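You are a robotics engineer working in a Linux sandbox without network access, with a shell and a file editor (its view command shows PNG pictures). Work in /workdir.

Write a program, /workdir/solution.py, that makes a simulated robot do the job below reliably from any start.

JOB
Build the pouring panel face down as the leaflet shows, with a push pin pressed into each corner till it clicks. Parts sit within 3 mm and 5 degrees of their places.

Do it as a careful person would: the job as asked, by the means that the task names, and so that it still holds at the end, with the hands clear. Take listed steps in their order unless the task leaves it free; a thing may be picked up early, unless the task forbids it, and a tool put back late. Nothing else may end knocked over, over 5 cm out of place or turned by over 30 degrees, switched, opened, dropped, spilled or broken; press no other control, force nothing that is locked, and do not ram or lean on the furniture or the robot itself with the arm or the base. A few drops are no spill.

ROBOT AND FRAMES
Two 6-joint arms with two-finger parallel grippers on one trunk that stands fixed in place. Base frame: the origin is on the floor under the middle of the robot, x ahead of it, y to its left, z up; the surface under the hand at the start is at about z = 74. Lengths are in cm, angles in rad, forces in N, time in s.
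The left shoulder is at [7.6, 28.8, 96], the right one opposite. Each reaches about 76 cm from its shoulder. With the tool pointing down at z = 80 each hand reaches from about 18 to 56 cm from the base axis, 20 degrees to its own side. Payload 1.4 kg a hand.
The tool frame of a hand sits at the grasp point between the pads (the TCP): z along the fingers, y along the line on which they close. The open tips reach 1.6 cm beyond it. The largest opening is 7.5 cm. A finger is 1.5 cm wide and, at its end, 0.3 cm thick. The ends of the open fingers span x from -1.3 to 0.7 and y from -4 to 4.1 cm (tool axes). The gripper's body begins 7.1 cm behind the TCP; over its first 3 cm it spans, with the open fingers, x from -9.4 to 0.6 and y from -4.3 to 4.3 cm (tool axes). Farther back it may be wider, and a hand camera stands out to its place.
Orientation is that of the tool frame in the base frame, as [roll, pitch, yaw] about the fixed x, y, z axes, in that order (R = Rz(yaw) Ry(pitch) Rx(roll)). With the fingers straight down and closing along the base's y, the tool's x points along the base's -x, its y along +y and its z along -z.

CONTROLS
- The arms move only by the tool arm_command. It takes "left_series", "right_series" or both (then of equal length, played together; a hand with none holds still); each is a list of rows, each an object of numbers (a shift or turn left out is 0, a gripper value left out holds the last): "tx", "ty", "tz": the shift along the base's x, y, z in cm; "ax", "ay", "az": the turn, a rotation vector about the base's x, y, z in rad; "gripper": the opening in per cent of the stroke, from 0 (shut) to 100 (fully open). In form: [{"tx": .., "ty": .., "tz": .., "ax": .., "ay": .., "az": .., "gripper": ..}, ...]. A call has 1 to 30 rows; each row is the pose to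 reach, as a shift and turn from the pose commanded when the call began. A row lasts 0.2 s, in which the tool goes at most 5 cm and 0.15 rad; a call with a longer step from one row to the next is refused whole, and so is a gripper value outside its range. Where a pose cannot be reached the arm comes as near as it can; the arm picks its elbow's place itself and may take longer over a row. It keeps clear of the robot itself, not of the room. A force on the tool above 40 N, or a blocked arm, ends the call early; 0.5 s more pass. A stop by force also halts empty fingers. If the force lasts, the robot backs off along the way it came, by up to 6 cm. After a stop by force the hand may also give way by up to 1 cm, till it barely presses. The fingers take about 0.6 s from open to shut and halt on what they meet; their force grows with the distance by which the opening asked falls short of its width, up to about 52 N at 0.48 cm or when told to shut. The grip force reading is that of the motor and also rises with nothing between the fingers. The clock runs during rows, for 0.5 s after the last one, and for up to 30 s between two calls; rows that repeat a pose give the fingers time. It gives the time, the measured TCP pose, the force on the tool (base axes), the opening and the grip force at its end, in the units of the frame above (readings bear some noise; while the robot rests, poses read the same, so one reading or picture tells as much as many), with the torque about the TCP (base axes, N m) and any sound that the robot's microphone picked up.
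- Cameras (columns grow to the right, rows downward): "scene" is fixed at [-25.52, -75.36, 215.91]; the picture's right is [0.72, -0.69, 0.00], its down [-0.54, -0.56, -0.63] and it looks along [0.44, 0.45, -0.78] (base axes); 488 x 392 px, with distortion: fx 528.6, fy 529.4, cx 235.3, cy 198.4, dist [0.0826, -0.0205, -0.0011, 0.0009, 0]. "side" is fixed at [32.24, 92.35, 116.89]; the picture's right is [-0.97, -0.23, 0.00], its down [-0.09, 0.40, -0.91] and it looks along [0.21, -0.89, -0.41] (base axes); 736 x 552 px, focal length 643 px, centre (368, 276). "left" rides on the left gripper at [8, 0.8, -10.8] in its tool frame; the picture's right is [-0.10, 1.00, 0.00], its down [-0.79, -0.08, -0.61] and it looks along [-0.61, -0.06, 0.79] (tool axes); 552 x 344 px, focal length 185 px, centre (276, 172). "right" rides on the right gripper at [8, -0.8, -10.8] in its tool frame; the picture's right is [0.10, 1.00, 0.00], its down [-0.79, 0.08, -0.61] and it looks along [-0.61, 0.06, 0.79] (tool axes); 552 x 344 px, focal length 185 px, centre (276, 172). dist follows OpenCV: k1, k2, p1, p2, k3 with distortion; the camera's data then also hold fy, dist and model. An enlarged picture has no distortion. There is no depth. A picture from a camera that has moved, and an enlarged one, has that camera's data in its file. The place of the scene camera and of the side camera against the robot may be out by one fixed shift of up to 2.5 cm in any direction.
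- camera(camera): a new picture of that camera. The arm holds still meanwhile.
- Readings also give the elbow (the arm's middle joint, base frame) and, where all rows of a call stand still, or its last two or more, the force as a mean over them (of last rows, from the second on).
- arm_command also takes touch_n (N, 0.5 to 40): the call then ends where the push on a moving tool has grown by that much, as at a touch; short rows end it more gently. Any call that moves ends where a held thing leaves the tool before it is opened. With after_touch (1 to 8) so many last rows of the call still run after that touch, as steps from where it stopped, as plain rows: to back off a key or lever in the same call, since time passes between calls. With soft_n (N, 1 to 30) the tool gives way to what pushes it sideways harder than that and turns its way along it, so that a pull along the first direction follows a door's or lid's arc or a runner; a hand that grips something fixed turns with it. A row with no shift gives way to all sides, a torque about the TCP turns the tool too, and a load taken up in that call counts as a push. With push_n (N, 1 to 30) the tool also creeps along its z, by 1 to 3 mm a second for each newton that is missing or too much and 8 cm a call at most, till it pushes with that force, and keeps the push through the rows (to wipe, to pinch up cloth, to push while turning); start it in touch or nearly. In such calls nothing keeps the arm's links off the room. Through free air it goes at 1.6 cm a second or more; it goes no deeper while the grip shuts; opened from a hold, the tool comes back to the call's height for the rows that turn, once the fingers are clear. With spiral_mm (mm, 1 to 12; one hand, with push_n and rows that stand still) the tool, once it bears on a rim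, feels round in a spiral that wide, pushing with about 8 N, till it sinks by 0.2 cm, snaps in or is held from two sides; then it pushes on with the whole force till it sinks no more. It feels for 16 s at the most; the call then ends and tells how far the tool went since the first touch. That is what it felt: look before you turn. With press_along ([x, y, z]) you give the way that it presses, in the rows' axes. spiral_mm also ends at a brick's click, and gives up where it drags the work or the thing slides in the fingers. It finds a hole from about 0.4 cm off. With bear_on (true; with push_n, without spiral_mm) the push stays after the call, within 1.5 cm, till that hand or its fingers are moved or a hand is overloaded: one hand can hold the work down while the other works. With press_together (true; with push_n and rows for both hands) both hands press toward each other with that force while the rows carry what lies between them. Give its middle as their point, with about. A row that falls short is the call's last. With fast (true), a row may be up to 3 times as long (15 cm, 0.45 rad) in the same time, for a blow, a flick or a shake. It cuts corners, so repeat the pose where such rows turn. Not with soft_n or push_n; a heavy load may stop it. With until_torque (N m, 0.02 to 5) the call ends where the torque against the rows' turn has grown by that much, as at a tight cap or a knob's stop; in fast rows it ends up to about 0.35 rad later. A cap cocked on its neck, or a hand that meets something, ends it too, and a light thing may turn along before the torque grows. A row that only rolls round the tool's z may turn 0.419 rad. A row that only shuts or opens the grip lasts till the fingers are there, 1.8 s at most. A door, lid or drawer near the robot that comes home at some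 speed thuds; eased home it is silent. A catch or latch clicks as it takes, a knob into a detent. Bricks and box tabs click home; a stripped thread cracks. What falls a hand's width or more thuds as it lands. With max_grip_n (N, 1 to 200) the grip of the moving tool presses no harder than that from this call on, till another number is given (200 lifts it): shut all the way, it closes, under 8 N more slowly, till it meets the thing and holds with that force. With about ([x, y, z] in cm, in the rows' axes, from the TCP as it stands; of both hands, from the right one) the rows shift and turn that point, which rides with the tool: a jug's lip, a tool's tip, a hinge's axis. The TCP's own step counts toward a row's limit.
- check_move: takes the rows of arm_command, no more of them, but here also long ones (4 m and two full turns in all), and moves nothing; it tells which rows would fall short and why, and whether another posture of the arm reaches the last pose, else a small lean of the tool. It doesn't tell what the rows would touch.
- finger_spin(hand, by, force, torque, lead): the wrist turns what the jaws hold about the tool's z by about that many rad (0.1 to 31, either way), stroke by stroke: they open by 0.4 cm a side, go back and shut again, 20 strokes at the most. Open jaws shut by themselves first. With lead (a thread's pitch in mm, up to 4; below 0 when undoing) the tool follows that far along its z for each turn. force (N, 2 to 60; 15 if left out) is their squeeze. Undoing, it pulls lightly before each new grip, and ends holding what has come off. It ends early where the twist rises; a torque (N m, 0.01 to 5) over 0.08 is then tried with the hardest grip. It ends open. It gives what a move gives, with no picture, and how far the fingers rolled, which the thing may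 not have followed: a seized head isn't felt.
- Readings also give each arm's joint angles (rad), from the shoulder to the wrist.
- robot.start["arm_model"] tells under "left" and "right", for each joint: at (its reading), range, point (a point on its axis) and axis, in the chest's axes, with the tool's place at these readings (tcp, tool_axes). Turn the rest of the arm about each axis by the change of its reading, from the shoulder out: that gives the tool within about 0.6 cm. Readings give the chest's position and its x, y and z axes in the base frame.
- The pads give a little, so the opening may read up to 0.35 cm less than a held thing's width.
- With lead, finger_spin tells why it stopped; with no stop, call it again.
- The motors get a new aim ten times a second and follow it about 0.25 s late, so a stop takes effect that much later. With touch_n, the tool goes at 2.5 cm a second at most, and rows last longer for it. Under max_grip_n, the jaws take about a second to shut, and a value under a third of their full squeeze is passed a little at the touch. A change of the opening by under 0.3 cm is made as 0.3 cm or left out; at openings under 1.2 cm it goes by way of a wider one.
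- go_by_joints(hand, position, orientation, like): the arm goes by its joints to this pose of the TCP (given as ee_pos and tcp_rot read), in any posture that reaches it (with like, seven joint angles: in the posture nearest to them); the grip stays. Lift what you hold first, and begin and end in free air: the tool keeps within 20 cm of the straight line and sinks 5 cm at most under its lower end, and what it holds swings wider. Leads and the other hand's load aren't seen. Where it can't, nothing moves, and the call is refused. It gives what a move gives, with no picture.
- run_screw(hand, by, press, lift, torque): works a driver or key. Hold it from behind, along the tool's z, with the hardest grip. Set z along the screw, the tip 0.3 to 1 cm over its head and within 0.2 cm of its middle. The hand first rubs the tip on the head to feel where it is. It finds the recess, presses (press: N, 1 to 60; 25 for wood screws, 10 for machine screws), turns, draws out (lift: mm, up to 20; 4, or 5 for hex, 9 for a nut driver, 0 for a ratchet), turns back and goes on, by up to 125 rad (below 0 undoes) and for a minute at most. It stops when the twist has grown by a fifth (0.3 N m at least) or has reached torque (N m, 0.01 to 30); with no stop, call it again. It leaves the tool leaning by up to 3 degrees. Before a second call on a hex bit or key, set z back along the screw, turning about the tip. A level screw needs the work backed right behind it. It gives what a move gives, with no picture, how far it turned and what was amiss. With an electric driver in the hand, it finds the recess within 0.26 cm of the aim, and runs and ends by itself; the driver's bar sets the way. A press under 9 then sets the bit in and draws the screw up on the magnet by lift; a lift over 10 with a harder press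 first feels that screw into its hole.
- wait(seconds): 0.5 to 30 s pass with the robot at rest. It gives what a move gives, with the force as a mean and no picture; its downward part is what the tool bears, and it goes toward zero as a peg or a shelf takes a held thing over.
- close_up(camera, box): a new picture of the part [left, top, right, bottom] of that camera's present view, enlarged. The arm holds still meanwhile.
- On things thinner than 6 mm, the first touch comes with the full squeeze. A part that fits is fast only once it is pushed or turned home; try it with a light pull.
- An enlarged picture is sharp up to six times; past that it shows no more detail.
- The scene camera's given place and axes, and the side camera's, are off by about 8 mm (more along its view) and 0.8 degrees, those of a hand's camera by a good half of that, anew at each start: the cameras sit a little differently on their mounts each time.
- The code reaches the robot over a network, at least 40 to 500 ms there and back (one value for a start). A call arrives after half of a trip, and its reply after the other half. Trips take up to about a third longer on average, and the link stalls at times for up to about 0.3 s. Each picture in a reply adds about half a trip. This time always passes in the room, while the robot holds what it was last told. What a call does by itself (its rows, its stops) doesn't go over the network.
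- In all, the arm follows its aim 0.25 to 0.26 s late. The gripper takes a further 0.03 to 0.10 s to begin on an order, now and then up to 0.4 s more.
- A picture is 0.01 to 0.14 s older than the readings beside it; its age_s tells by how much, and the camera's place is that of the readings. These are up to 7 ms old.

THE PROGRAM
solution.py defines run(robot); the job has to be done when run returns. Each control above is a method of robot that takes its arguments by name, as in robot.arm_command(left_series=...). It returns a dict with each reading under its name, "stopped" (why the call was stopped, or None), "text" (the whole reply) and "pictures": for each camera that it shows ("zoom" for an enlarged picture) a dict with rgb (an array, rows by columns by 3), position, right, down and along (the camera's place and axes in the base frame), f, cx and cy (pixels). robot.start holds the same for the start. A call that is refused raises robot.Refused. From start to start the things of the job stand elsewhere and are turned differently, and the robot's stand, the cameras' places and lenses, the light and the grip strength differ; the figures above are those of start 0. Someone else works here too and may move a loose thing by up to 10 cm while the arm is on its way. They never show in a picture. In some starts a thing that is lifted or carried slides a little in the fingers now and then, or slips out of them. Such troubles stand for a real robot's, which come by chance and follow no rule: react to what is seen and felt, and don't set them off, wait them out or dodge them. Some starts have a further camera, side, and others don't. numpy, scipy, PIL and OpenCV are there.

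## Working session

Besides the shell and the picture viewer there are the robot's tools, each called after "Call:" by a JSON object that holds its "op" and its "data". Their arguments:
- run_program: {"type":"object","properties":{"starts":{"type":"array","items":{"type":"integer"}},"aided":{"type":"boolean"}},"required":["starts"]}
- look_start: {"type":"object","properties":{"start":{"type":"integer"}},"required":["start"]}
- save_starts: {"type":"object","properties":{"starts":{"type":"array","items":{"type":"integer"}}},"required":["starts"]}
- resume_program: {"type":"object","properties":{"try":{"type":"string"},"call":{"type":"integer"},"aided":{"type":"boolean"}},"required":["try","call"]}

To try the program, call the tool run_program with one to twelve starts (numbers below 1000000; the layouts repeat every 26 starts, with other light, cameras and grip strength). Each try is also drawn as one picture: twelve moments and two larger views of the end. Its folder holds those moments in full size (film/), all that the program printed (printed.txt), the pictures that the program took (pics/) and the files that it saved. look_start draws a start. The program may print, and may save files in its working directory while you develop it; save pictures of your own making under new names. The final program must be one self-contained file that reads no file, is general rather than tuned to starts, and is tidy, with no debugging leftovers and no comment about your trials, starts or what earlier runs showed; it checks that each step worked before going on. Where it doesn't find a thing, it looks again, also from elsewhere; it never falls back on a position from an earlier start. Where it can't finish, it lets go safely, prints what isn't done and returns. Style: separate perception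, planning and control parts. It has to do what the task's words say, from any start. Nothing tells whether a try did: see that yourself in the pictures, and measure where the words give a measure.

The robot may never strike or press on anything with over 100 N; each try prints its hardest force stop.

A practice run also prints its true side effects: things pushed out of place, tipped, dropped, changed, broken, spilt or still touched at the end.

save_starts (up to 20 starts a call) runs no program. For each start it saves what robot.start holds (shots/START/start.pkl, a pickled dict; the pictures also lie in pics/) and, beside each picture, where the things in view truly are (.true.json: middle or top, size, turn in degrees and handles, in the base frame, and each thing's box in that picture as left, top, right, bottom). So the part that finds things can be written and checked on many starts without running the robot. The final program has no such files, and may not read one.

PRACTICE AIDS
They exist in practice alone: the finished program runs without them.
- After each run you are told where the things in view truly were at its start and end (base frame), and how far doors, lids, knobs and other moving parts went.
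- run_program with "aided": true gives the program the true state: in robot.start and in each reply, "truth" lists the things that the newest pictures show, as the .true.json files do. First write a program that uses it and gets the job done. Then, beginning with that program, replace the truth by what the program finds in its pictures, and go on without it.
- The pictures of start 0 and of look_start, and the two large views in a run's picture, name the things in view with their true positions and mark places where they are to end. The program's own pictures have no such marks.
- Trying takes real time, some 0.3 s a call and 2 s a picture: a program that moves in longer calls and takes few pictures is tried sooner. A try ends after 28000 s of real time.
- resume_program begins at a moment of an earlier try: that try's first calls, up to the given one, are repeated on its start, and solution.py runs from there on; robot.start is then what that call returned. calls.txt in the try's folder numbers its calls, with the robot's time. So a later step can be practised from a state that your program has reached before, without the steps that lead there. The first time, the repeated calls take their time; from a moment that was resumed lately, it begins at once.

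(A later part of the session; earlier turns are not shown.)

```bash
cd /workdir; cat src/j_job.py src/h_survey.py
```

```text
# ====================================================================== job

class Job:
    """Works through the leaflet; each step is chosen by how things then stand."""

    STEPS = 40     # for each kind of part
    STROKES = 12
    GATHERINGS = 10
    DRAWS = 5

    def __init__(self, robot):
        self.scene = Scene()
        self.robot = Robot(robot, self.scene)
        self.survey = Survey(self.robot)
        self.planner = Planner(self.scene, self.robot.hands)
        self.worker = Worker(self.robot)
        self.strokes = self.gatherings = self.draws = 0

    def holder(self):
        return next((hand for hand in self.robot.hands if hand.load), None)

    def standing_pins(self):
        return [pin for pin in self.scene.parts(PIN) if pin.base is self.scene.panel and pin.local[2, 3] > DOWEL_HEIGHT + 0.1]

    def left_to_do(self, shape):
        return len(free_seats(self.scene, shape)) + len(self.standing_pins()) * (shape is PIN)

    def find_missing(self, shape):
        scene = self.scene
        if scene.panel_lost:
            self.survey.find_panel_again(self.robot.out[-1])
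        scene.panel.pose = flat_pose(*scene.panel.pose[:2, 3], PANEL_Z, yaw_of(scene.panel.pose))
        for kind, count in PARTS.items():
            if len(scene.parts(kind)) < count and (kind in scene.last_seen or (kind is shape and not scene.loose(kind))):
                self.survey.search({kind: count}, scene.last_seen.pop(kind, None))

    def place_panel(self):
        """Draws the panel to where it can be worked on, if it lies elsewhere; tells whether it did."""
        goal = None if self.holder() or self.draws == self.DRAWS else self.planner.panel_goal()
        move = None if goal is None else self.planner.panel_move(goal)
        if move:
            DEBUG('log', f'pull {move.hand.name} from {self.scene.panel.pose[:2, 3]} to {goal[:2, 3]}')
            self.draws += 1
            with self.planner.attempt(move.hand, move.take):
                self.worker.draw_panel(move)
        return bool(move)

    def press_pin(self):
        """Presses a pin home, if one stands ready; tells whether it did."""
        pins = [] if self.holder() else self.standing_pins()
        if pins:
            DEBUG('log', 'press')
            hand, tool = self.planner.press_pose(pins[0], self.robot.out[-1])
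            with self.planner.attempt(hand, tool):
                self.worker.press(pins[0], hand, tool)
        return bool(pins)

    def take(self, move):
        with self.planner.attempt(move.hand, move.take):
            self.worker.pick(move)

    def last_rake(self):
        return sum(len(self.scene.loose(shape)) for shape in BARS) == 1

    def fetch(self):
        """While there is a bar to rake with, takes a step to bring in a part that is out of reach; tells whether it did."""
        holder = self.holder()
        if self.strokes == self.STROKES or self.scene.due() not in BARS or (holder and holder.load.shape not in BARS):
            return False
        stroke = cheapest_of(stroke for stroke in self.planner.strokes() if stroke.move.part.base is holder)
        if stroke and holder:
            DEBUG('log', f'fetch {stroke.part.shape.name} {stroke.part.middle.round(1)} by {stroke.shift.round(1)} cost {stroke.cost:.1f} bar x {stroke.start[:3, 0].round(2)} z {stroke.start[:3, 2].round(2)}')
            self.strokes += 1
            if self.last_rake() or holder.load.shape is not self.scene.due():
                holder.plan_to_lay_down()
            with self.planner.attempt(holder, stroke.start @ stroke.move.grasp.pose):
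                self.worker.rake(stroke)
        elif stroke:
            DEBUG('log', f'pick rake {stroke.move.hand.name} {stroke.move.part.shape.name} for {stroke.part.middle.round()} cost {stroke.cost:.1f}')
            self.take(stroke.move)
        return bool(stroke)

    def gather(self):
        """Takes up a part that is not due, to lay it elsewhere; tells whether it did.

        That is a part on the panel or, before the last rake is used up, one near the end of the arms' reach.
        """
        scene, planner = self.scene, self.planner
        parts = [part for part in scene.lying() if part.shape is not scene.due()
                 and (scene.on_panel(part) or (self.last_rake() and planner.distance(part.middle) > FAR))]
        if self.holder() or self.gatherings == self.GATHERINGS:
            return False
        move = cheapest_of(planner.next_move([part], free_seats(scene, part.shape), direct=False) for part in parts)
        if move:
            DEBUG('log', f'pick far {move.part.shape.name} {move.hand.name} cost {move.cost:.1f} from {move.part.middle.round()} to {move.put[:3, 3].round()}')
            self.gatherings += 1
            self.take(move)
        return bool(move)

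    def bring(self):
        """Takes the next step on a part's way to its seat; a panel that has to be drawn gets its handiest bar first."""
        scene, planner, holder = self.scene, self.planner, self.holder()
        shape = holder.load.shape if holder else scene.due()
        seats = free_seats(scene, shape)
        if len(scene.assembly()) == 1 and planner.panel_goal() is not None:
            seats = [min(seats, key=lambda seat: abs((scene.panel.pose @ seat)[0, 0, 3] - HANDY_X))]
        if holder:
            move = planner.next_move([holder.load], seats, shape is scene.due()) or planner.set_down(holder.load)
        else:
            parts = scene.loose(shape)
            move = planner.next_move(list(filter(scene.on_panel, parts)), seats) or planner.next_move(parts, seats)
        if move is None:
            raise Trouble(f'there is no way for a {shape.name}')
        DEBUG('log', f'{"pick" if not holder else "lay" if move.seat is None else "mount"} {shape.name} {move.hand.name} cost {move.cost:.1f} from {move.part.middle.round()} to {move.put[:3, 3].round()} relay {move.seat is None} q {move.hand.arm.motors_for(move.put @ move.grasp.pose).round(2)}')
        if not holder:
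            return self.take(move)
        with planner.attempt(holder, move.put @ move.grasp.pose):
            (self.worker.lay_down if move.seat is None else self.worker.mount)(move)

    def step(self, shape):
        self.find_missing(shape)
        if not (self.press_pin() or self.place_panel() or self.fetch() or self.gather()):
            self.bring()

    def recover(self):
        """Notes a part that has left the fingers, and takes the hands clear."""
        for hand in self.robot.out:
            part = hand.load
            if part and hand.gap < hand.grasp.width - 1:
                hand.release(FULL_GAP)
                self.scene.forget(part)
            if self.scene.clearance(carry(hand.pose, outline(hand)), hand.load) < 1.0:
                hand.withdraw()
            if hand.stopped:
                hand.resync()

    def build(self):
        for shape in PARTS:
            for _ in range(self.STEPS):
                if not self.left_to_do(shape):
                    break
                DEBUG('step', self)
                try:
                    self.step(shape)
                except Trouble as trouble:
                    DEBUG('log', f'TROUBLE {trouble}')
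                    self.recover()
            else:
                return


def run(robot):
    job = Job(robot)
    job.survey.begin()
    job.build()
    job.robot.park()


class Robot:
    """Both hands at one scene; while one works, the other waits at the side."""

    def __init__(self, robot, scene):
        self.scene = scene
        self.hands = [Hand(robot, name) for name in ('right', 'left')]
        self.lookouts = {hand: Lookouts(hand) for hand in self.hands}
        self.out = list(self.hands)

    def park(self, keep=None):
        for hand in [hand for hand in self.out if hand is not keep]:
            side = hand.arm.side
            self.go(hand, hand.arm.solve(tool_pose((24, -52 * side, 100), -0.9 * side)))
            self.out.remove(hand)

    def use(self, hand):
        self.park(keep=hand)
        self.out = [hand]

    def go(self, hand, q, gap=None):
        path = route(self.scene, hand, q, gap)
        if path is None:
            raise Trouble(f'the {hand.name} hand has no clear way')
        hand.travel(path, gap=gap)

    def visit(self, hand, merit):
        """Takes the hand to its best lookout."""
        self.use(hand)
        index, path = self.lookouts[hand].best(self.scene, merit)
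        hand.travel(path)
        return index


class Survey:
    """Finds the panel, calibrates both arms on it, and finds the other things."""

    SIGHTINGS = 10
    LOOKS = 24

    def __init__(self, robot):
        self.robot, self.scene = robot, robot.scene

    def overview(self, hand, middle):
        """A high view of the table around a place, which also gives the camera's colour cast."""
        lookouts = self.robot.lookouts[hand]
        x, y = grid(np.linspace(-15, 15, 7), np.linspace(-24, 24, 7))
        high = hand.arm.tool(lookouts.q)[:, 2, 3] > 94
        self.robot.visit(hand, high * lookouts.sight(np.c_[x + middle[0], y + middle[1], 0 * x + PANEL_Z]).sum(1))
        view = hand.look()
        colour = Chart(view, TABLE_Z).table_colour()
        hand.gain = view.gain = np.float32(view.gain * TABLE_GREY / colour)
        return view

    def find_panel(self, hand):
        for middle in ((45, 8), (38, -6), (45, 22), (55, 0)):
            chart = Chart(self.overview(hand, middle), PANEL_Z)
            for _, x, y, yaw in chart.peaks(PANEL, [])[:2]:
                panel = Body(PANEL, flat_pose(x, y, PANEL_Z, yaw))
                if self.sight(hand, Calibration(hand.arm, panel, anchored=False), [panel]):
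                    return panel
        raise Trouble('the panel is not to be seen')

    def find_panel_again(self, hand):
        """Looks for the panel, with the parts on it, around the place where it was."""
        scene, panel = self.scene, self.scene.panel
        before = panel.pose
        for aside in ((0, 0, 0), (-6, 8, 0), (-6, -8, 0), (8, 0, 0)):
            chart = Chart(self.overview(hand, before[:3, 3] + aside), PANEL_Z + 0.5)
            for _, x, y, yaw in chart.peaks(PANEL, hand.in_view(chart.view.camera), 0.4)[:2]:
                panel.pose = flat_pose(x, y, PANEL_Z, yaw_of(before) + wrap(2 * (yaw - yaw_of(before))) / 2)
                view = hand.look(panel.corners(), margin=3.0)
                fit = align([view], scene.things, {panel: spread(1.2, 0.08, 0.2, 0.004)}, 3.5, scene.assembly())
                DEBUG('view', view, scene.assembly(), scene.things, f'refind {fit.support()[0]:.2f}')
                if fit.support()[0] > 0.52 and fit.support()[1] > 60:
                    scene.panel_lost = False
                    return
            panel.pose = before
        raise Trouble('the panel is not to be found')

    def sight(self, hand, calibration, things):
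        """Measures where the camera is against the panel, and learns from it."""
        panel, doubt = calibration.panel, calibration.doubt(hand.q) + spread(0.15, 0.005)
        slack = float(np.clip(2 * np.sqrt(np.trace(doubt[:3, :3]) + 400 * np.trace(doubt[3:, 3:])), 0.8, 5))
        view = hand.look(panel.corners(), margin=slack)
        fit = align([view], things, {view.camera: doubt}, slack, [panel])
        share, count = fit.support()
        DEBUG('sight', view, [panel], things, share, count, slack)
        if share > 0.4 and count > 60:
            calibration.add(hand.q, hand.play, view.camera.pose, fit.doubt(view.camera))
        return share > 0.4 and count > 60

    def calibrate(self, hand, anchored):
        panel = self.scene.panel
        calibration = Calibration(hand.arm, panel, anchored)
        lookouts = self.robot.lookouts[hand]
        marks = carry(panel.pose, np.c_[np.vstack([DOWELS, (DOWELS + np.roll(DOWELS, 1, 0)) / 2]), np.ones(8)])
        fresh = (lookouts.sight(marks) > 0.15).sum(1) >= 7
        for _ in range(2 * self.SIGHTINGS):
            self.sight(hand, calibration, self.scene.things)
            if len(calibration.sightings) == self.SIGHTINGS:
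                return
            news = np.linalg.slogdet(np.eye(6) + calibration.doubt(lookouts.q) @ np.linalg.inv(spread(0.1, 0.004)))[1]
            fresh &= np.abs(lookouts.q - hand.q).max(1) > 0.25
            self.robot.visit(hand, news * fresh)
        raise Trouble(f'the {hand.name} camera does not make out the panel')

    def find_leaflet(self):
        x, y = grid((22, 30), np.linspace(-28, 28, 9))
        foot = self.scene.panel.pose[:3, 3] + np.c_[x, y, 0 * x]
        merits = {hand: self.robot.lookouts[hand].sight(foot).sum(1) for hand in self.robot.hands}
        for hand in np.repeat(self.robot.hands[::-1], 3):
            self.robot.visit(hand, merits[hand])
            leaflet = find_leaflet(hand.look(), self.scene)
            if leaflet:
                return leaflet
            merits[hand] *= np.abs(self.robot.lookouts[hand].q - hand.q).max(1) > 0.5
        return None

    def search(self, counts, near=None):
        """Looks around, first near a place if one is given, till the scene holds so many things of each shape."""
        scene, robot = self.scene, self.robot
        x, y = grid(np.arange(20, 84, 4.0), np.arange(-56, 57, 4.0) + scene.panel.pose[1, 3])
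        cells = np.c_[x, y, np.full(len(x), TABLE_Z + 1)]

        def around(place, reach):
            return np.exp(-0.5 * (norm(cells[:, :2] - place[:2]) / reach) ** 2)

        need = around(scene.panel.middle + (3, 0, 0), 45) * (scene.level(cells) < TABLE_Z + 4) * (x > scene.panel.middle[0] - 23)
        need *= 1 if near is None else 0.02 + around(near, 8)
        sights = {hand: robot.lookouts[hand].sight(cells) for hand in robot.hands}
        for turn in range(self.LOOKS):
            if all(len(scene.parts(shape)) >= count for shape, count in counts.items() if shape in PARTS or turn < 10):
                return True
            merits = {hand: sights[hand] @ need * (1 if hand in robot.out else 0.6) for hand in robot.hands}
            hand = max(merits, key=lambda hand: merits[hand].max())
            index = robot.visit(hand, merits[hand])
            total = need.sum()
            need *= 1 - 0.9 * sights[hand][index]
            sights[hand][np.abs(robot.lookouts[hand].q - hand.q).max(1) < 0.25] = 0
            for suspect in scan(hand, scene, [*PARTS, RACK], near is not None):
                need += 0.03 * total * around(suspect.middle, 2.5)
            DEBUG('log', f'look {turn} {hand.name} {hand.pose[:3, 3].round()} ' + ' '.join(str(len(scene.parts(s))) for s in [*PARTS, RACK]))
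        return False

    def begin(self):
        """Till things are found, the hands keep above them all, and before the place where the leaflet may be."""
        scene, (first, second) = self.scene, self.robot.hands
        ceiling = Body(block_of('unknown things', 10, 100, -80, 90, 70, TABLE_Z + 5.5))
        scene.guards.append(ceiling)
        panel = scene.panel = self.find_panel(first)
        wall = Body(block_of('unknown leaflet', 16, 60, -30, 30, -2, 30), make_pose(at=panel.pose[:3, 3]))
        scene.guards.append(wall)
        mat = scene.mat = Body(MAT_SHAPE, raised(panel.pose, TABLE_Z - PANEL_Z))
        scene.things += [panel, mat]
        mat.ride_on(panel)
        self.calibrate(first, anchored=False)
        self.overview(second, panel.middle)
        self.calibrate(second, anchored=True)
        mat.ride_on(None)
        leaflet = self.find_leaflet()
        if leaflet:
            scene.things.append(leaflet)
            scene.guards.remove(wall)
        self.search(PARTS | {RACK: 1})
        scene.guards.remove(ceiling)
        scene.extent = np.vstack([thing.corners()[:, :2] for thing in scene.things])
```

```bash
cd /workdir; cat src/i_skills.py src/g_control.py
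```

```text
# Heights above its seat: at which a part meets its dowel, below which it is on it, and at which it comes to rest.
Heights = collections.namedtuple('Heights', 'entry on rest')
HEIGHTS = {LONG_BAR: Heights(DOWEL_HEIGHT, 1.2, 0.0), SHORT_BAR: Heights(DOWEL_HEIGHT - BAR_HEIGHT / 2, 0.8, 0.0),
           BLOCK: Heights(BLOCK_PLATE, 0.38, 0.0), PIN: Heights(NEEDLE, 1.06, 0.85)}
PANEL_DOUBT = spread(0.3, 0.012, 0.15, 0.004)


def mating_points(shape):
    """The points of a part that have to meet the dowels."""
    if shape is PIN:
        return np.array([[0, 0, -NEEDLE]])
    return np.array([middle for middle, *_ in shape.rings[1::2]])


class Worker:
    """The things that a hand can do with a part; each raises Trouble where it doesn't come off."""

    def __init__(self, robot):
        self.robot, self.scene = robot, robot.scene

    def hover(self, hand, tool, gap=None):
        self.robot.use(hand)
        self.robot.go(hand, hand.arm.motors_for(backed(tool, HOVER)), gap)

    def lose(self, part):
        self.scene.forget(part)
        raise Trouble(f'a {part.shape.name} is not where it was')

    def check_panel(self, fit, *ignored):
        if fit.support(*(thing for thing in self.scene.assembly() if thing not in ignored))[0] < 0.42:
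            self.scene.panel_lost = True
            raise Trouble('the panel is not where it was')

    def measure_panel(self, hand, doubt, slack):
        scene = self.scene
        view = hand.look(scene.panel.corners())
        fit = align([view], scene.things, {scene.panel: doubt}, slack, scene.assembly())
        DEBUG('view', view, scene.assembly(), scene.things, f'panel {fit.support()[0]:.2f}')
        DEBUG('log', f'  panel {fit.support()[0]:.2f} at {scene.panel.pose[:3, 3]} {np.degrees(yaw_of(scene.panel.pose)):.1f}')
        self.check_panel(fit)

    def confirm(self, hand, part, turns=(0,)):
        """Measures a lying part anew, trying it also turned by these angles."""
        groups = [[Body(part.shape, swung(part.pose, part.middle, (turn + more) * DEG))
                   for more in ((-16, -8, 0, 8, 16) if part.shape is PIN and len(turns) > 1 else (0,))] for turn in turns]
        view = hand.look(part.corners(), margin=1.5)
        body, score = best_match(view, self.scene.without(part), groups, 1.2)
        DEBUG('log', f'  confirm {score:.2f} moved {step_between(part.pose, body.pose).round(2)}')
        if score < LIKELY - 0.1:
            self.lose(part)
        part.pose = body.pose

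    def fit_load(self, hand, views, free, guesses=()):
        """Fits the held part as it was gripped, as otherwise guessed, and as if it had slid; keeps the best fit."""
        part, pads = hand.load, hand.pose @ make_pose(at=UP)
        fitted = [part] + self.scene.assembly() * bool(free)
        firm = (0.12, 0.12, 0.1), (0.006, 0.001, 0.015)
        if part.shape is PIN:
            firm = ((0.15, 0.15, 0.15), (0.1, 0.05, 0.1)) if guesses else ((0.08, 0.08, 0.08), (0.04, 0.03, 0.04))
        slid = (0.6, 0.15, 0.6), (0.04, 0.25, 0.04)
        before, results = {thing: thing.pose for thing in free}, []
        for local, doubt in [(local, firm) for local in (hand.gripped, *guesses)] + [(hand.gripped, slid)]:
            part.local = local
            for thing, pose in before.items():
                thing.pose = pose
            fit = align(views, self.scene.things, free | {part: spread_in(pads, *doubt, part.pose)},
                        2.0 if doubt is slid else 0.8, fitted)
            deeper = (part.middle - carry(hand.pose @ local, np.mean(part.shape.bounds, 0))) @ views[0].camera.pose[:3, 2]
            score = fit.support(part)[0] - (0.1 + 0.15 * abs(deeper) * (part.shape is PIN)) * (doubt is slid)
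            results.append((score, doubt, fit, [thing.pose for thing in fit.things]))
        _, doubt, fit, poses = max(results, key=lambda result: result[0])
        for thing, pose in zip(fit.things, poses):
            thing.pose = pose
        DEBUG('view', views[0], fitted, self.scene.things, f'load {fit.support(part)[0]:.2f} {fit.support()[0]:.2f}')
        DEBUG('log', f'  load {"/".join(f"{r[2].support(part)[0]:.2f}" for r in results)} all {fit.support()[0]:.2f} gap {hand.gap} slip {step_between(hand.gripped, part.local).round(2)} ' + ''.join(f'panel {step_between(p, t.pose)[:3].round(2)}' for t, p in before.items()))
        if free:
            self.check_panel(fit)
        if fit.support(part)[0] < 0.35:
            part.local = hand.gripped
            hand.plan_to_lay_down()
            raise Trouble(f'the {part.shape.name} is not to be seen in the fingers')
        if guesses or doubt is slid:
            hand.gripped = part.local

    def check_load(self, hand, guesses=()):
        self.fit_load(hand, [hand.look(hand.load.corners(), margin=2.0)], {}, guesses)

    def close_on(self, move, take):
        """Goes down to a pose from just above it, and grips there."""
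        hand, name = move.hand, move.part.shape.name
        hand.slide(backed(take, 2.2))
        hand.settle(backed(take, 2.2), within=0.25, depth=0.4)
        if hand.creep(take) > 0.6:
            raise Trouble(f'the fingers do not get down to the {name}')
        hand.settle(take, within=0.15, tries=5, depth=0.12)
        hand.grip(0)
        DEBUG('log', f'  grip {hand.gap} of {move.grasp.width:.1f} miss {hand.miss(take, hand.TIPS)[0].round(2)} z {take[:3, 2].round(2)} y {take[:3, 1].round(2)}')
        if not -0.7 < hand.gap - move.grasp.width < 0.5:
            hand.grip(move.grasp.opening)
            raise Trouble(f'the fingers have not got the {name}')

    def draw_panel(self, move):
        """Takes hold of a bar on the panel, and by it slides the panel to a new pose."""
        hand, panel = move.hand, self.scene.panel
        grip = inverse(panel.pose) @ move.take
        self.hover(hand, move.take, move.grasp.opening)
        self.measure_panel(hand, PANEL_DOUBT, 1.5)
        self.close_on(move, panel.pose @ grip)
        before = hand.pose
        hand.creep(move.put @ grip)
        hand.settle(move.put @ grip, within=0.5, tries=8, depth=1.0)
        hand.relax()
        moved = hand.pose @ inverse(before) @ panel.pose
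        panel.pose = flat_pose(*moved[:2, 3], PANEL_Z, yaw_of(moved))
        hand.grip(move.grasp.opening)
        hand.withdraw()
        self.measure_panel(hand, spread(0.7, 0.04, 0.15, 0.004), 2.5)

    def pick(self, move):
        hand, part = move.hand, move.part
        grasp = inverse(part.pose) @ move.take
        self.hover(hand, move.take, move.grasp.opening)
        self.confirm(hand, part, {PIN: (0, 180), BLOCK: (0, 90, 180, 270)}.get(part.shape, (0,)))
        change = step_between(move.take, part.pose @ grasp)
        if norm(change[:3]) > 1.0 or norm(change[3:]) > 0.15:
            return
        hand.slide(backed(part.pose @ grasp, 2.6))
        self.confirm(hand, part)
        take = part.pose @ grasp
        self.close_on(move, take)
        squared = Body(part.shape, take @ inverse(move.grasp.pose))
        below = (part.middle - squared.middle) * UP
        across = (hand.miss(take, UP) - below) @ take[:3, 1] * take[:3, 1]
        as_lain = inverse(hand.pose) @ shifted(rolled(part.pose, squared.pose[:3, 1]), across)
        part.pose = shifted(squared.pose, below + across)
        hand.hold(part, move.grasp)
        hand.withdraw()
        self.check_load(hand, [as_lain if part.shape is PIN else part.local])

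    def rake(self, stroke):
        """Draws a part along with the free end of the bar in the hand; the part has to be found anew afterwards."""
        hand, bar = stroke.move.hand, stroke.move.part
        self.hover(hand, raised(stroke.start, 1.0) @ inverse(bar.local))
        self.check_load(hand)
        tool = stroke.start @ inverse(bar.local)
        ends = carry(bar.local, mating_points(bar.shape))
        end = ends[[norm(ends).argmax()]]
        hand.slide(raised(tool, 2.5))
        hand.creep(tool, end)
        DEBUG('stage', hand, stroke, 'touch')
        hand.creep(shifted(tool, stroke.shift), end)
        DEBUG('stage', hand, stroke, 'drawn')
        hand.slide(shifted(tool, stroke.shift - unit(stroke.shift) + 0.5 * UP))
        hand.withdraw()
        stroke.part.pose = shifted(stroke.part.pose, stroke.shift - RUN_UP * unit(stroke.shift))
        self.scene.forget(stroke.part)

    def lay_down(self, move):
        hand, part = move.hand, move.part
        self.hover(hand, move.put @ inverse(part.local))
        with contextlib.suppress(Trouble):
            self.check_load(hand)
        tool = move.put @ inverse(part.local)
        hand.slide(backed(tool, 1.0))
        hand.creep(tool)
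        hand.relax()
        hand.release(move.grasp.opening)
        hand.withdraw()
        part.pose = move.put
        if move.grasp.tilt is not None:
            self.scene.forget(part)

    def seat_views(self, hand, part, seat, wide=True):
        """A close picture of a part and its nearer dowel and, for a bar or if wide, one of the whole panel."""
        panel, marks = self.scene.panel, mating_points(part.shape)
        mark = marks[norm(carry(part.pose, marks) - hand.camera().pose[:3, 3]).argmin()]
        small = part.shape in (PIN, BLOCK)
        near = carry(part.pose, mark), carry(panel.pose @ seat, mark), part.corners() if small else hand.pose[:3, 3]
        view = hand.look(np.vstack(near), margin=2.0)
        return [view, hand.look(panel.corners(), view.camera)] if wide or not small else [view]

    def offset(self, part, seat):
        """How far a part's mating points and its middle are from their places."""
        points = np.vstack([mating_points(part.shape), np.mean(part.shape.bounds, 0)])
        return carry(inverse(self.scene.panel.pose) @ part.pose, points) - carry(seat, points)

    def mount(self, move):
        """Lines a part up over its dowels by eye and lowers it; a block is first let down inside its corner."""
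        hand, part, seat, panel = move.hand, move.part, move.seat, self.scene.panel
        entry, on, rest = HEIGHTS[part.shape]
        ready = entry + (0.4 if part.shape is BLOCK else 0.7)

        def at(height, aside=0.0):
            return panel.pose @ shifted(seat, height * UP + aside) @ inverse(part.local), carry(part.local, marks)

        def sight(wide=False):
            self.fit_load(hand, self.seat_views(hand, part, seat, wide), {panel: PANEL_DOUBT})

        def goes_on(aside):
            for _ in range(3):
                if self.offset(part, seat)[:-1, 2].min() > entry + 0.03:
                    return False
                hand.creep(*at(rest - 0.2, aside))
                DEBUG('log', f'  down {self.offset(part, seat)[:-1].round(2).tolist()}')
                sight()
                off = self.offset(part, seat)[:-1]
                DEBUG('log', f'  seen {off.round(2).tolist()}')
                if norm(off[:, :2]).max() > 0.25 or off[:, 2].max() < on:
                    return norm(off[:, :2]).max() <= 0.25
            return False

        def line_up(height, aside):
            hand.slide(at(height, aside)[0])
            hand.settle(*at(height, aside), within=0.2, tries=3, depth=0.25)
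            sight()

        marks, drift = mating_points(part.shape), np.zeros(3)
        self.hover(hand, at(0)[0])
        sight(wide=True)
        if part.shape is BLOCK:
            inward = -0.3 * np.sign(seat[:3, 3]) * (1, 1, 0)
            line_up(BLOCK_HEIGHT, inward)
            hand.creep(*at(ready, inward))
        for attempt in range(5):
            aside = 0.1 * rot_z(2.4 * attempt)[0] * (attempt > 1) - drift
            line_up(ready, aside)
            turn, way = hand.arm.steepest(*at(entry))
            lead = (0.3 * UP + 0.3 * way) @ panel.pose[:3, :3] * (part.shape is not BLOCK)
            hand.creep(*at(entry + 0.3, aside - lead))
            hand.settle(*at(entry + 0.3, aside - lead), way=way)
            DEBUG('log', f'  entry {(self.offset(part, seat)[:-1] + lead).round(2).tolist()} joint {np.abs(turn).argmax()} way {way.round(2)} aside {aside.round(2)}')
            hand.plunge(turn, *at(entry - 0.3))
            DEBUG('log', f'  plunged {self.offset(part, seat)[:-1].round(2).tolist()}')
            if goes_on(aside):
                break
            off = self.offset(part, seat)[:-1]
            drift = np.clip(drift + 0.5 * off.mean(0) * (1, 1, 0), -0.2, 0.2)
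            hand.withdraw(max(ready - off[:, 2].min(), 0.4))
        else:
            hand.plan_to_lay_down()
            raise Trouble(f'the {part.shape.name} does not go on its dowel')
        hand.relax()
        hand.release(move.grasp.opening)
        hand.withdraw()
        self.inspect(hand, part, seat, rest)

    def inspect(self, hand, part, seat, height):
        """Checks that a part sits at about that height above its seat, and measures it; else finds how it lies."""
        panel, things = self.scene.panel, self.scene.things
        part.ride_on(panel)
        part.local = raised(seat, height)
        views = self.seat_views(hand, part, seat)
        tip = part.pose @ make_pose(at=-NEEDLE * UP)
        seated = spread_in(tip, (0.04, 0.04, 0.3), (0.08, 0.08, 0.01), part.pose) if part.shape is PIN else lying(0.1, 0.01)
        for doubt, slack in ((seated, 0.8), (spread(0.3, 0.1, 0.6), 2.0)):
            part.local = raised(seat, height)
            fit = align(views, things, {panel: PANEL_DOUBT, part: doubt}, slack, self.scene.assembly())
            off = self.offset(part, seat)[:-1]
            DEBUG('view', views[0], self.scene.assembly(), things, f'inspect {fit.support(part)[0]:.2f} {fit.support()[0]:.2f}')
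            DEBUG('log', f'  inspect {fit.support(part)[0]:.2f} all {fit.support()[0]:.2f} off {off.round(2).tolist()} tilt {part.local[:2, 2].round(2)}')
            if fit.support(part)[0] > 0.5:
                break
        else:
            part.local = raised(seat, height)
            self.check_panel(fit, part)
            self.lose(part)
        aside, above = (0.5, NEEDLE + 0.3) if part.shape is PIN else (0.25, 0.3)
        if norm(off[:, :2]).max() > aside or off[:, 2].max() > above:
            part.ride_on(None)
            raise Trouble(f'a {part.shape.name} does not sit right')
        part.local = raised(seat, height)
        return off[:, 2].max()

    def press(self, pin, hand, tool):
        """Takes a standing pin by its head from above and pushes it home; between pushes it is left to right itself."""
        panel, rest = self.scene.panel, HEIGHTS[PIN].rest
        seat = raised(pin.local, -rest)
        grasp = inverse(pin.pose) @ tool
        DEBUG('log', f'  {hand.name} q {hand.arm.motors_for(tool).round(2)} lean {np.degrees(angle_between(tool[:3, 2], -UP)):.0f}')
        self.hover(hand, tool, 4.0)
        self.inspect(hand, pin, seat, rest)
        home = panel.pose @ seat @ grasp
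        hand.slide(raised(home, rest + 2.8))
        hand.settle(raised(home, rest + 2.8), within=0.2, depth=0.4)
        if hand.creep(raised(home, rest)) > 0.6:
            raise Trouble('the fingers do not get down to the pin')
        for attempt in range(5):
            aside = 0.15 * rot_z(2.1 * attempt)[0] * (attempt > 1)
            hand.settle(shifted(home, aside + UP * (0.6 if attempt else rest)), np.array([PRESS_POINT]))
            hand.grip(0)
            DEBUG('log', f'  grip {hand.gap} {hand.miss(home, PRESS_POINT).round(2)}')
            if abs(hand.gap - PIN_WIDTH) > 0.4:
                hand.grip(4.0)
                raise Trouble('the fingers have not got the pin to press it')
            snapped = hand.push_down(shifted(home, aside), PRESS_POINT, PRESS_FORCE if attempt else 8.0)
            hand.grip(4.0)
            if snapped:
                break
        hand.withdraw()
        if self.inspect(hand, pin, seat, 0.0 if snapped else rest) > 0.2 and not snapped:
            raise Trouble('a pin does not click')
        pin.local = seat


# ================================================================== control

class Hand:
    """Moves one arm and its fingers, and takes pictures with its camera."""

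    ROW_KEYS = ('tx', 'ty', 'tz', 'ax', 'ay', 'az')
    TIPS = np.array([(0.1, -1, FINGER_TIP), (0.1, 1, FINGER_TIP)])
    TOUCH = 3.2         # an upward force that the joints' friction does not account for
    LAG_LIMIT = 11.3    # with its aim farther off than this, the arm counts as blocked

    def __init__(self, robot, name):
        self.robot, self.name = robot, name
        self.arm = Arm(name, robot.start)
        self.q = self.aim = self.goal = self.arm.solve(read_pose(robot.start, name))
        self.play = 0.0
        self.gain = 1.0
        self.load = self.gripped = None     # the part in the fingers, and its pose there when it last moved
        self.grasp = None                   # how that part was meant to be taken
        self.heard = ''
        self.stopped = False
        self.note(robot.start)
        picture = robot.start['pictures'][name]
        self.lens = dict(picture, rgb=np.zeros_like(picture['rgb']))

    def listen(self, reply):
        self.heard += str(reply.get('heard') or '')
        return reply

    def note(self, reply):
        q = self.arm.solve(read_pose(reply, self.name), least_bend=0.0)
        self.play = float(np.clip(self.play + (q[0] - self.q[0]) / self.arm.errors[PLAY], -1, 1))
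        self.q, self.reply = q, self.listen(reply)
        self.gap = reply[self.name + '_finger_gap']
        self.pose = self.arm.tool(q, self.play)

    def send(self, aims, gap=None, **options):
        """Plays one row for each set of joint angles."""
        for begin in range(0, len(aims), 30):
            chunk = np.array(aims[begin:begin + 30])
            steps = step_between(self.arm.frames(self.aim)[-1], self.arm.frames(chunk)[-1])
            rows = [dict(zip(self.ROW_KEYS, map(float, step))) for step in steps]
            if gap is not None:
                rows[0]['gripper'] = float(np.clip(100 * gap / FULL_GAP, 0, 100))
            self.note(self.robot.arm_command(**{self.name + '_series': rows}, **options))
            self.aim = chunk[-1]
            if self.reply['stopped'] or 'out of reach' in self.reply['text']:
                self.aim, self.goal, self.stopped = self.q, self.q, True
                raise Trouble(f'the {self.name} arm was stopped: {self.reply["stopped"] or "out of reach"}')

    def follow(self, path, pace=1.0, rest=2, keep_trim=False, **options):
        """Runs along joint angles, easing in and out. The trim is what the aim needs beyond the goal."""
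        trim = (self.aim - self.goal) * keep_trim
        corners = np.vstack([self.aim, np.array(path) + trim])
        fine = np.vstack([np.linspace(a, b, 12, endpoint=False) for a, b in zip(corners, corners[1:])] + [corners[-1]])
        poses = self.arm.frames(fine)[-1]
        steps = step_between(poses[:-1], poses[1:])
        effort = np.max([norm(steps[:, :3]) / 4, norm(steps[:, 3:]) / 0.12, np.abs(np.diff(fine, axis=0)).max(1) / 0.12], 0)
        done = np.r_[0, np.cumsum(effort / pace + 1e-9)]
        count = int(done[-1]) + 1 + 2 * (done[-1] > 1.5)
        speed = np.minimum(np.minimum(np.arange(count), np.arange(count)[::-1]) + 1, 3)
        times = np.r_[np.cumsum(speed) / speed.sum(), np.ones(rest)] * done[-1]
        self.goal = np.array(path[-1])
        self.send(np.array([np.interp(times, done, joint) for joint in fine.T]).T, **options)

    def travel(self, path, **options):
        """Follows a path through free air, and makes sure that it has got there."""
        for _ in range(3):
            self.follow(path, **options)
            if np.abs(self.q - self.goal).max() < 0.035:
                return
            self.aim, path = self.q, path[-1:]
        raise Trouble(f'the {self.name} arm does not get where it should')

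    def slide(self, pose, pace=0.4, keep_trim=True, **options):
        """Takes the tool straight to a pose."""
        start = self.arm.tool(self.goal)
        step = step_between(start, pose)
        count = int(max(norm(step[:3]), norm(step[3:]) * 10)) + 1
        poses = np.array([nudged(start, step * (k + 1) / count) for k in range(count)])
        self.follow(self.arm.bounded(self.arm.motors_for(poses)), pace, keep_trim=keep_trim, **options)

    def miss(self, pose, points):
        """Where points of the tool frame are, less where they would be at pose."""
        return carry(self.pose, points) - carry(pose, points)

    def edge_to(self, pose):
        """A short move that also makes up for some of what the joints' friction has held back."""
        error = self.goal - self.q
        error[0] += self.play * self.arm.errors[PLAY]
        old, self.goal = self.goal, self.arm.bounded(self.arm.motors_for(pose))
        self.send([self.aim + self.goal - old + np.clip(0.6 * error, -0.015, 0.015)] * 2)

    def settle(self, pose, points=TIPS, within=0.08, tries=12, way=-UP, depth=0.2):
        """Edges toward a pose till the points are that near their places, across the way down and in depth."""
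        for _ in range(tries):
            miss = self.miss(pose, points)
            if norm(miss + miss[:, 2:] * way).max() < within and np.abs(miss[:, 2]).max() < depth:
                break
            self.edge_to(pose)

    def plunge(self, turn, pose, points):
        """Lowers points to their height at pose by one joint, while friction keeps the other joints still."""
        depth = self.miss(pose, points)[:, 2].mean()
        self.goal = self.goal + depth * turn
        for _ in range(int(depth / 0.3) + 4):
            self.send([self.aim + 0.3 * turn])
            if self.miss(pose, points)[:, 2].mean() < 0.05:
                break

    def creep(self, pose, points=TIPS):
        """Goes down to a pose in short steps, till something holds the points up; tells how much too high they end."""
        start = self.arm.tool(self.goal)
        way = step_between(start, pose)
        count, done = int(norm(way[:3]) / 0.33) + 1, 1
        for _ in range(count + 6):
            goal = nudged(start, way * done / count)
            self.edge_to(goal)
            behind = self.miss(goal, points)[:, 2].max() > 0.5
            done += not behind
            if done > count or (behind and self.reply[self.name + '_force'][2] > self.TOUCH):
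                break
        return self.miss(pose, points)[:, 2].max()

    def push_down(self, pose, point, most):
        """Presses a point of the tool down with a growing force, till it snaps; tells whether it did.

        Far from the shoulder the arm gives way too much for a plumb push, so there it also pushes a little outward.
        """
        q = self.arm.motors_for(pose)
        outward = unit((pose[:3, 3] - self.arm.root) * (1, 1, 0))
        self.heard = ''
        for force in np.linspace(0, most, int(most / 4) + 1)[1:]:
            lags = [self.arm.lag_for(q, force * (slant * outward - UP), point) for slant in np.linspace(0, 0.35, 15)]
            lag = next((lag for lag in lags if norm(lag @ self.arm.slope(q, point)) < self.LAG_LIMIT), None)
            if lag is None:
                break
            self.follow([q + lag], pace=0.3, rest=3)
            DEBUG('log', f'   push {force:.0f} {self.miss(pose, point).round(2)} {self.reply[self.name + "_force"]} slant {0.025 * [l is lag for l in lags].index(True):.2f}')
            if 'snap' in self.heard or self.miss(pose, point)[2] < -1.8:
                break
        self.follow([q], pace=0.4)
        return 'snap' in self.heard

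    def relax(self):
        """Stops pressing on whatever is touched."""
        self.follow([self.q], pace=0.3)

    def withdraw(self, by=HOVER):
        """Goes straight up with a load or shut fingers, and along the pads with open ones."""
        self.goal = self.q
        self.slide((raised if self.load or self.gap < 1 else backed)(self.pose, by), pace=0.5, keep_trim=False)

    def resync(self):
        """After a stop the robot's aim is not known exactly, so it is set anew, in free air."""
        pose = self.arm.frames(self.q)[-1]
        self.aim = self.goal = self.q
        self.note(self.robot.go_by_joints(
            hand=self.name, position=pose[:3, 3].tolist(), like=np.insert(self.q, 2, 0).tolist(),
            orientation=Rotation.from_matrix(pose[:3, :3]).as_euler('xyz').tolist()))
        self.stopped = False

    def grip(self, gap):
        self.send([self.aim] * 4, gap=gap)

    def hold(self, part, grasp):
        self.load, self.grasp = part, grasp
        part.ride_on(self)
        self.gripped = part.local

    def plan_to_lay_down(self):
        """Notes that the part is not to be mounted as it is held."""
        self.grasp = self.grasp._replace(final=False)

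    def release(self, gap):
        part, self.load = self.load, None
        part.ride_on(None)
        self.grip(gap)

    def camera(self):
        mount = self.arm.mount()
        return Camera(self.pose @ mount, [(hand_shape(round(self.gap + 0.1, 1), self.arm.side), inverse(mount))])

    def in_view(self, camera):
        return camera.bodies() + [self.load] * (self.load is not None)

    def look(self, points=None, camera=None, margin=1.0):
        """A picture; with points, enlarged to the part of the view that holds them and a margin."""
        camera = camera or self.camera()
        if points is None:
            return View(self.listen(self.robot.camera(camera=self.name))['pictures'][self.name], camera, self.gain)
        whole = View(self.lens, camera)
        pixels, depth = whole.project(np.atleast_2d(points))
        pixels = np.clip(pixels, 0, whole.size)
        low, high = pixels.min(0), pixels.max(0)
        share = np.clip(((high - low + 2 * margin * whole.focal / max(depth.min(), 8)) / whole.size).max(), 1 / 6, 1)
        corner = np.clip((low + high - share * whole.size) / 2, 0, (1 - share) * whole.size)
        box = [int(v) for v in (*corner, *(corner + share * whole.size))]
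        return View(self.listen(self.robot.close_up(camera=self.name, box=box))['pictures']['zoom'], camera, self.gain)
```

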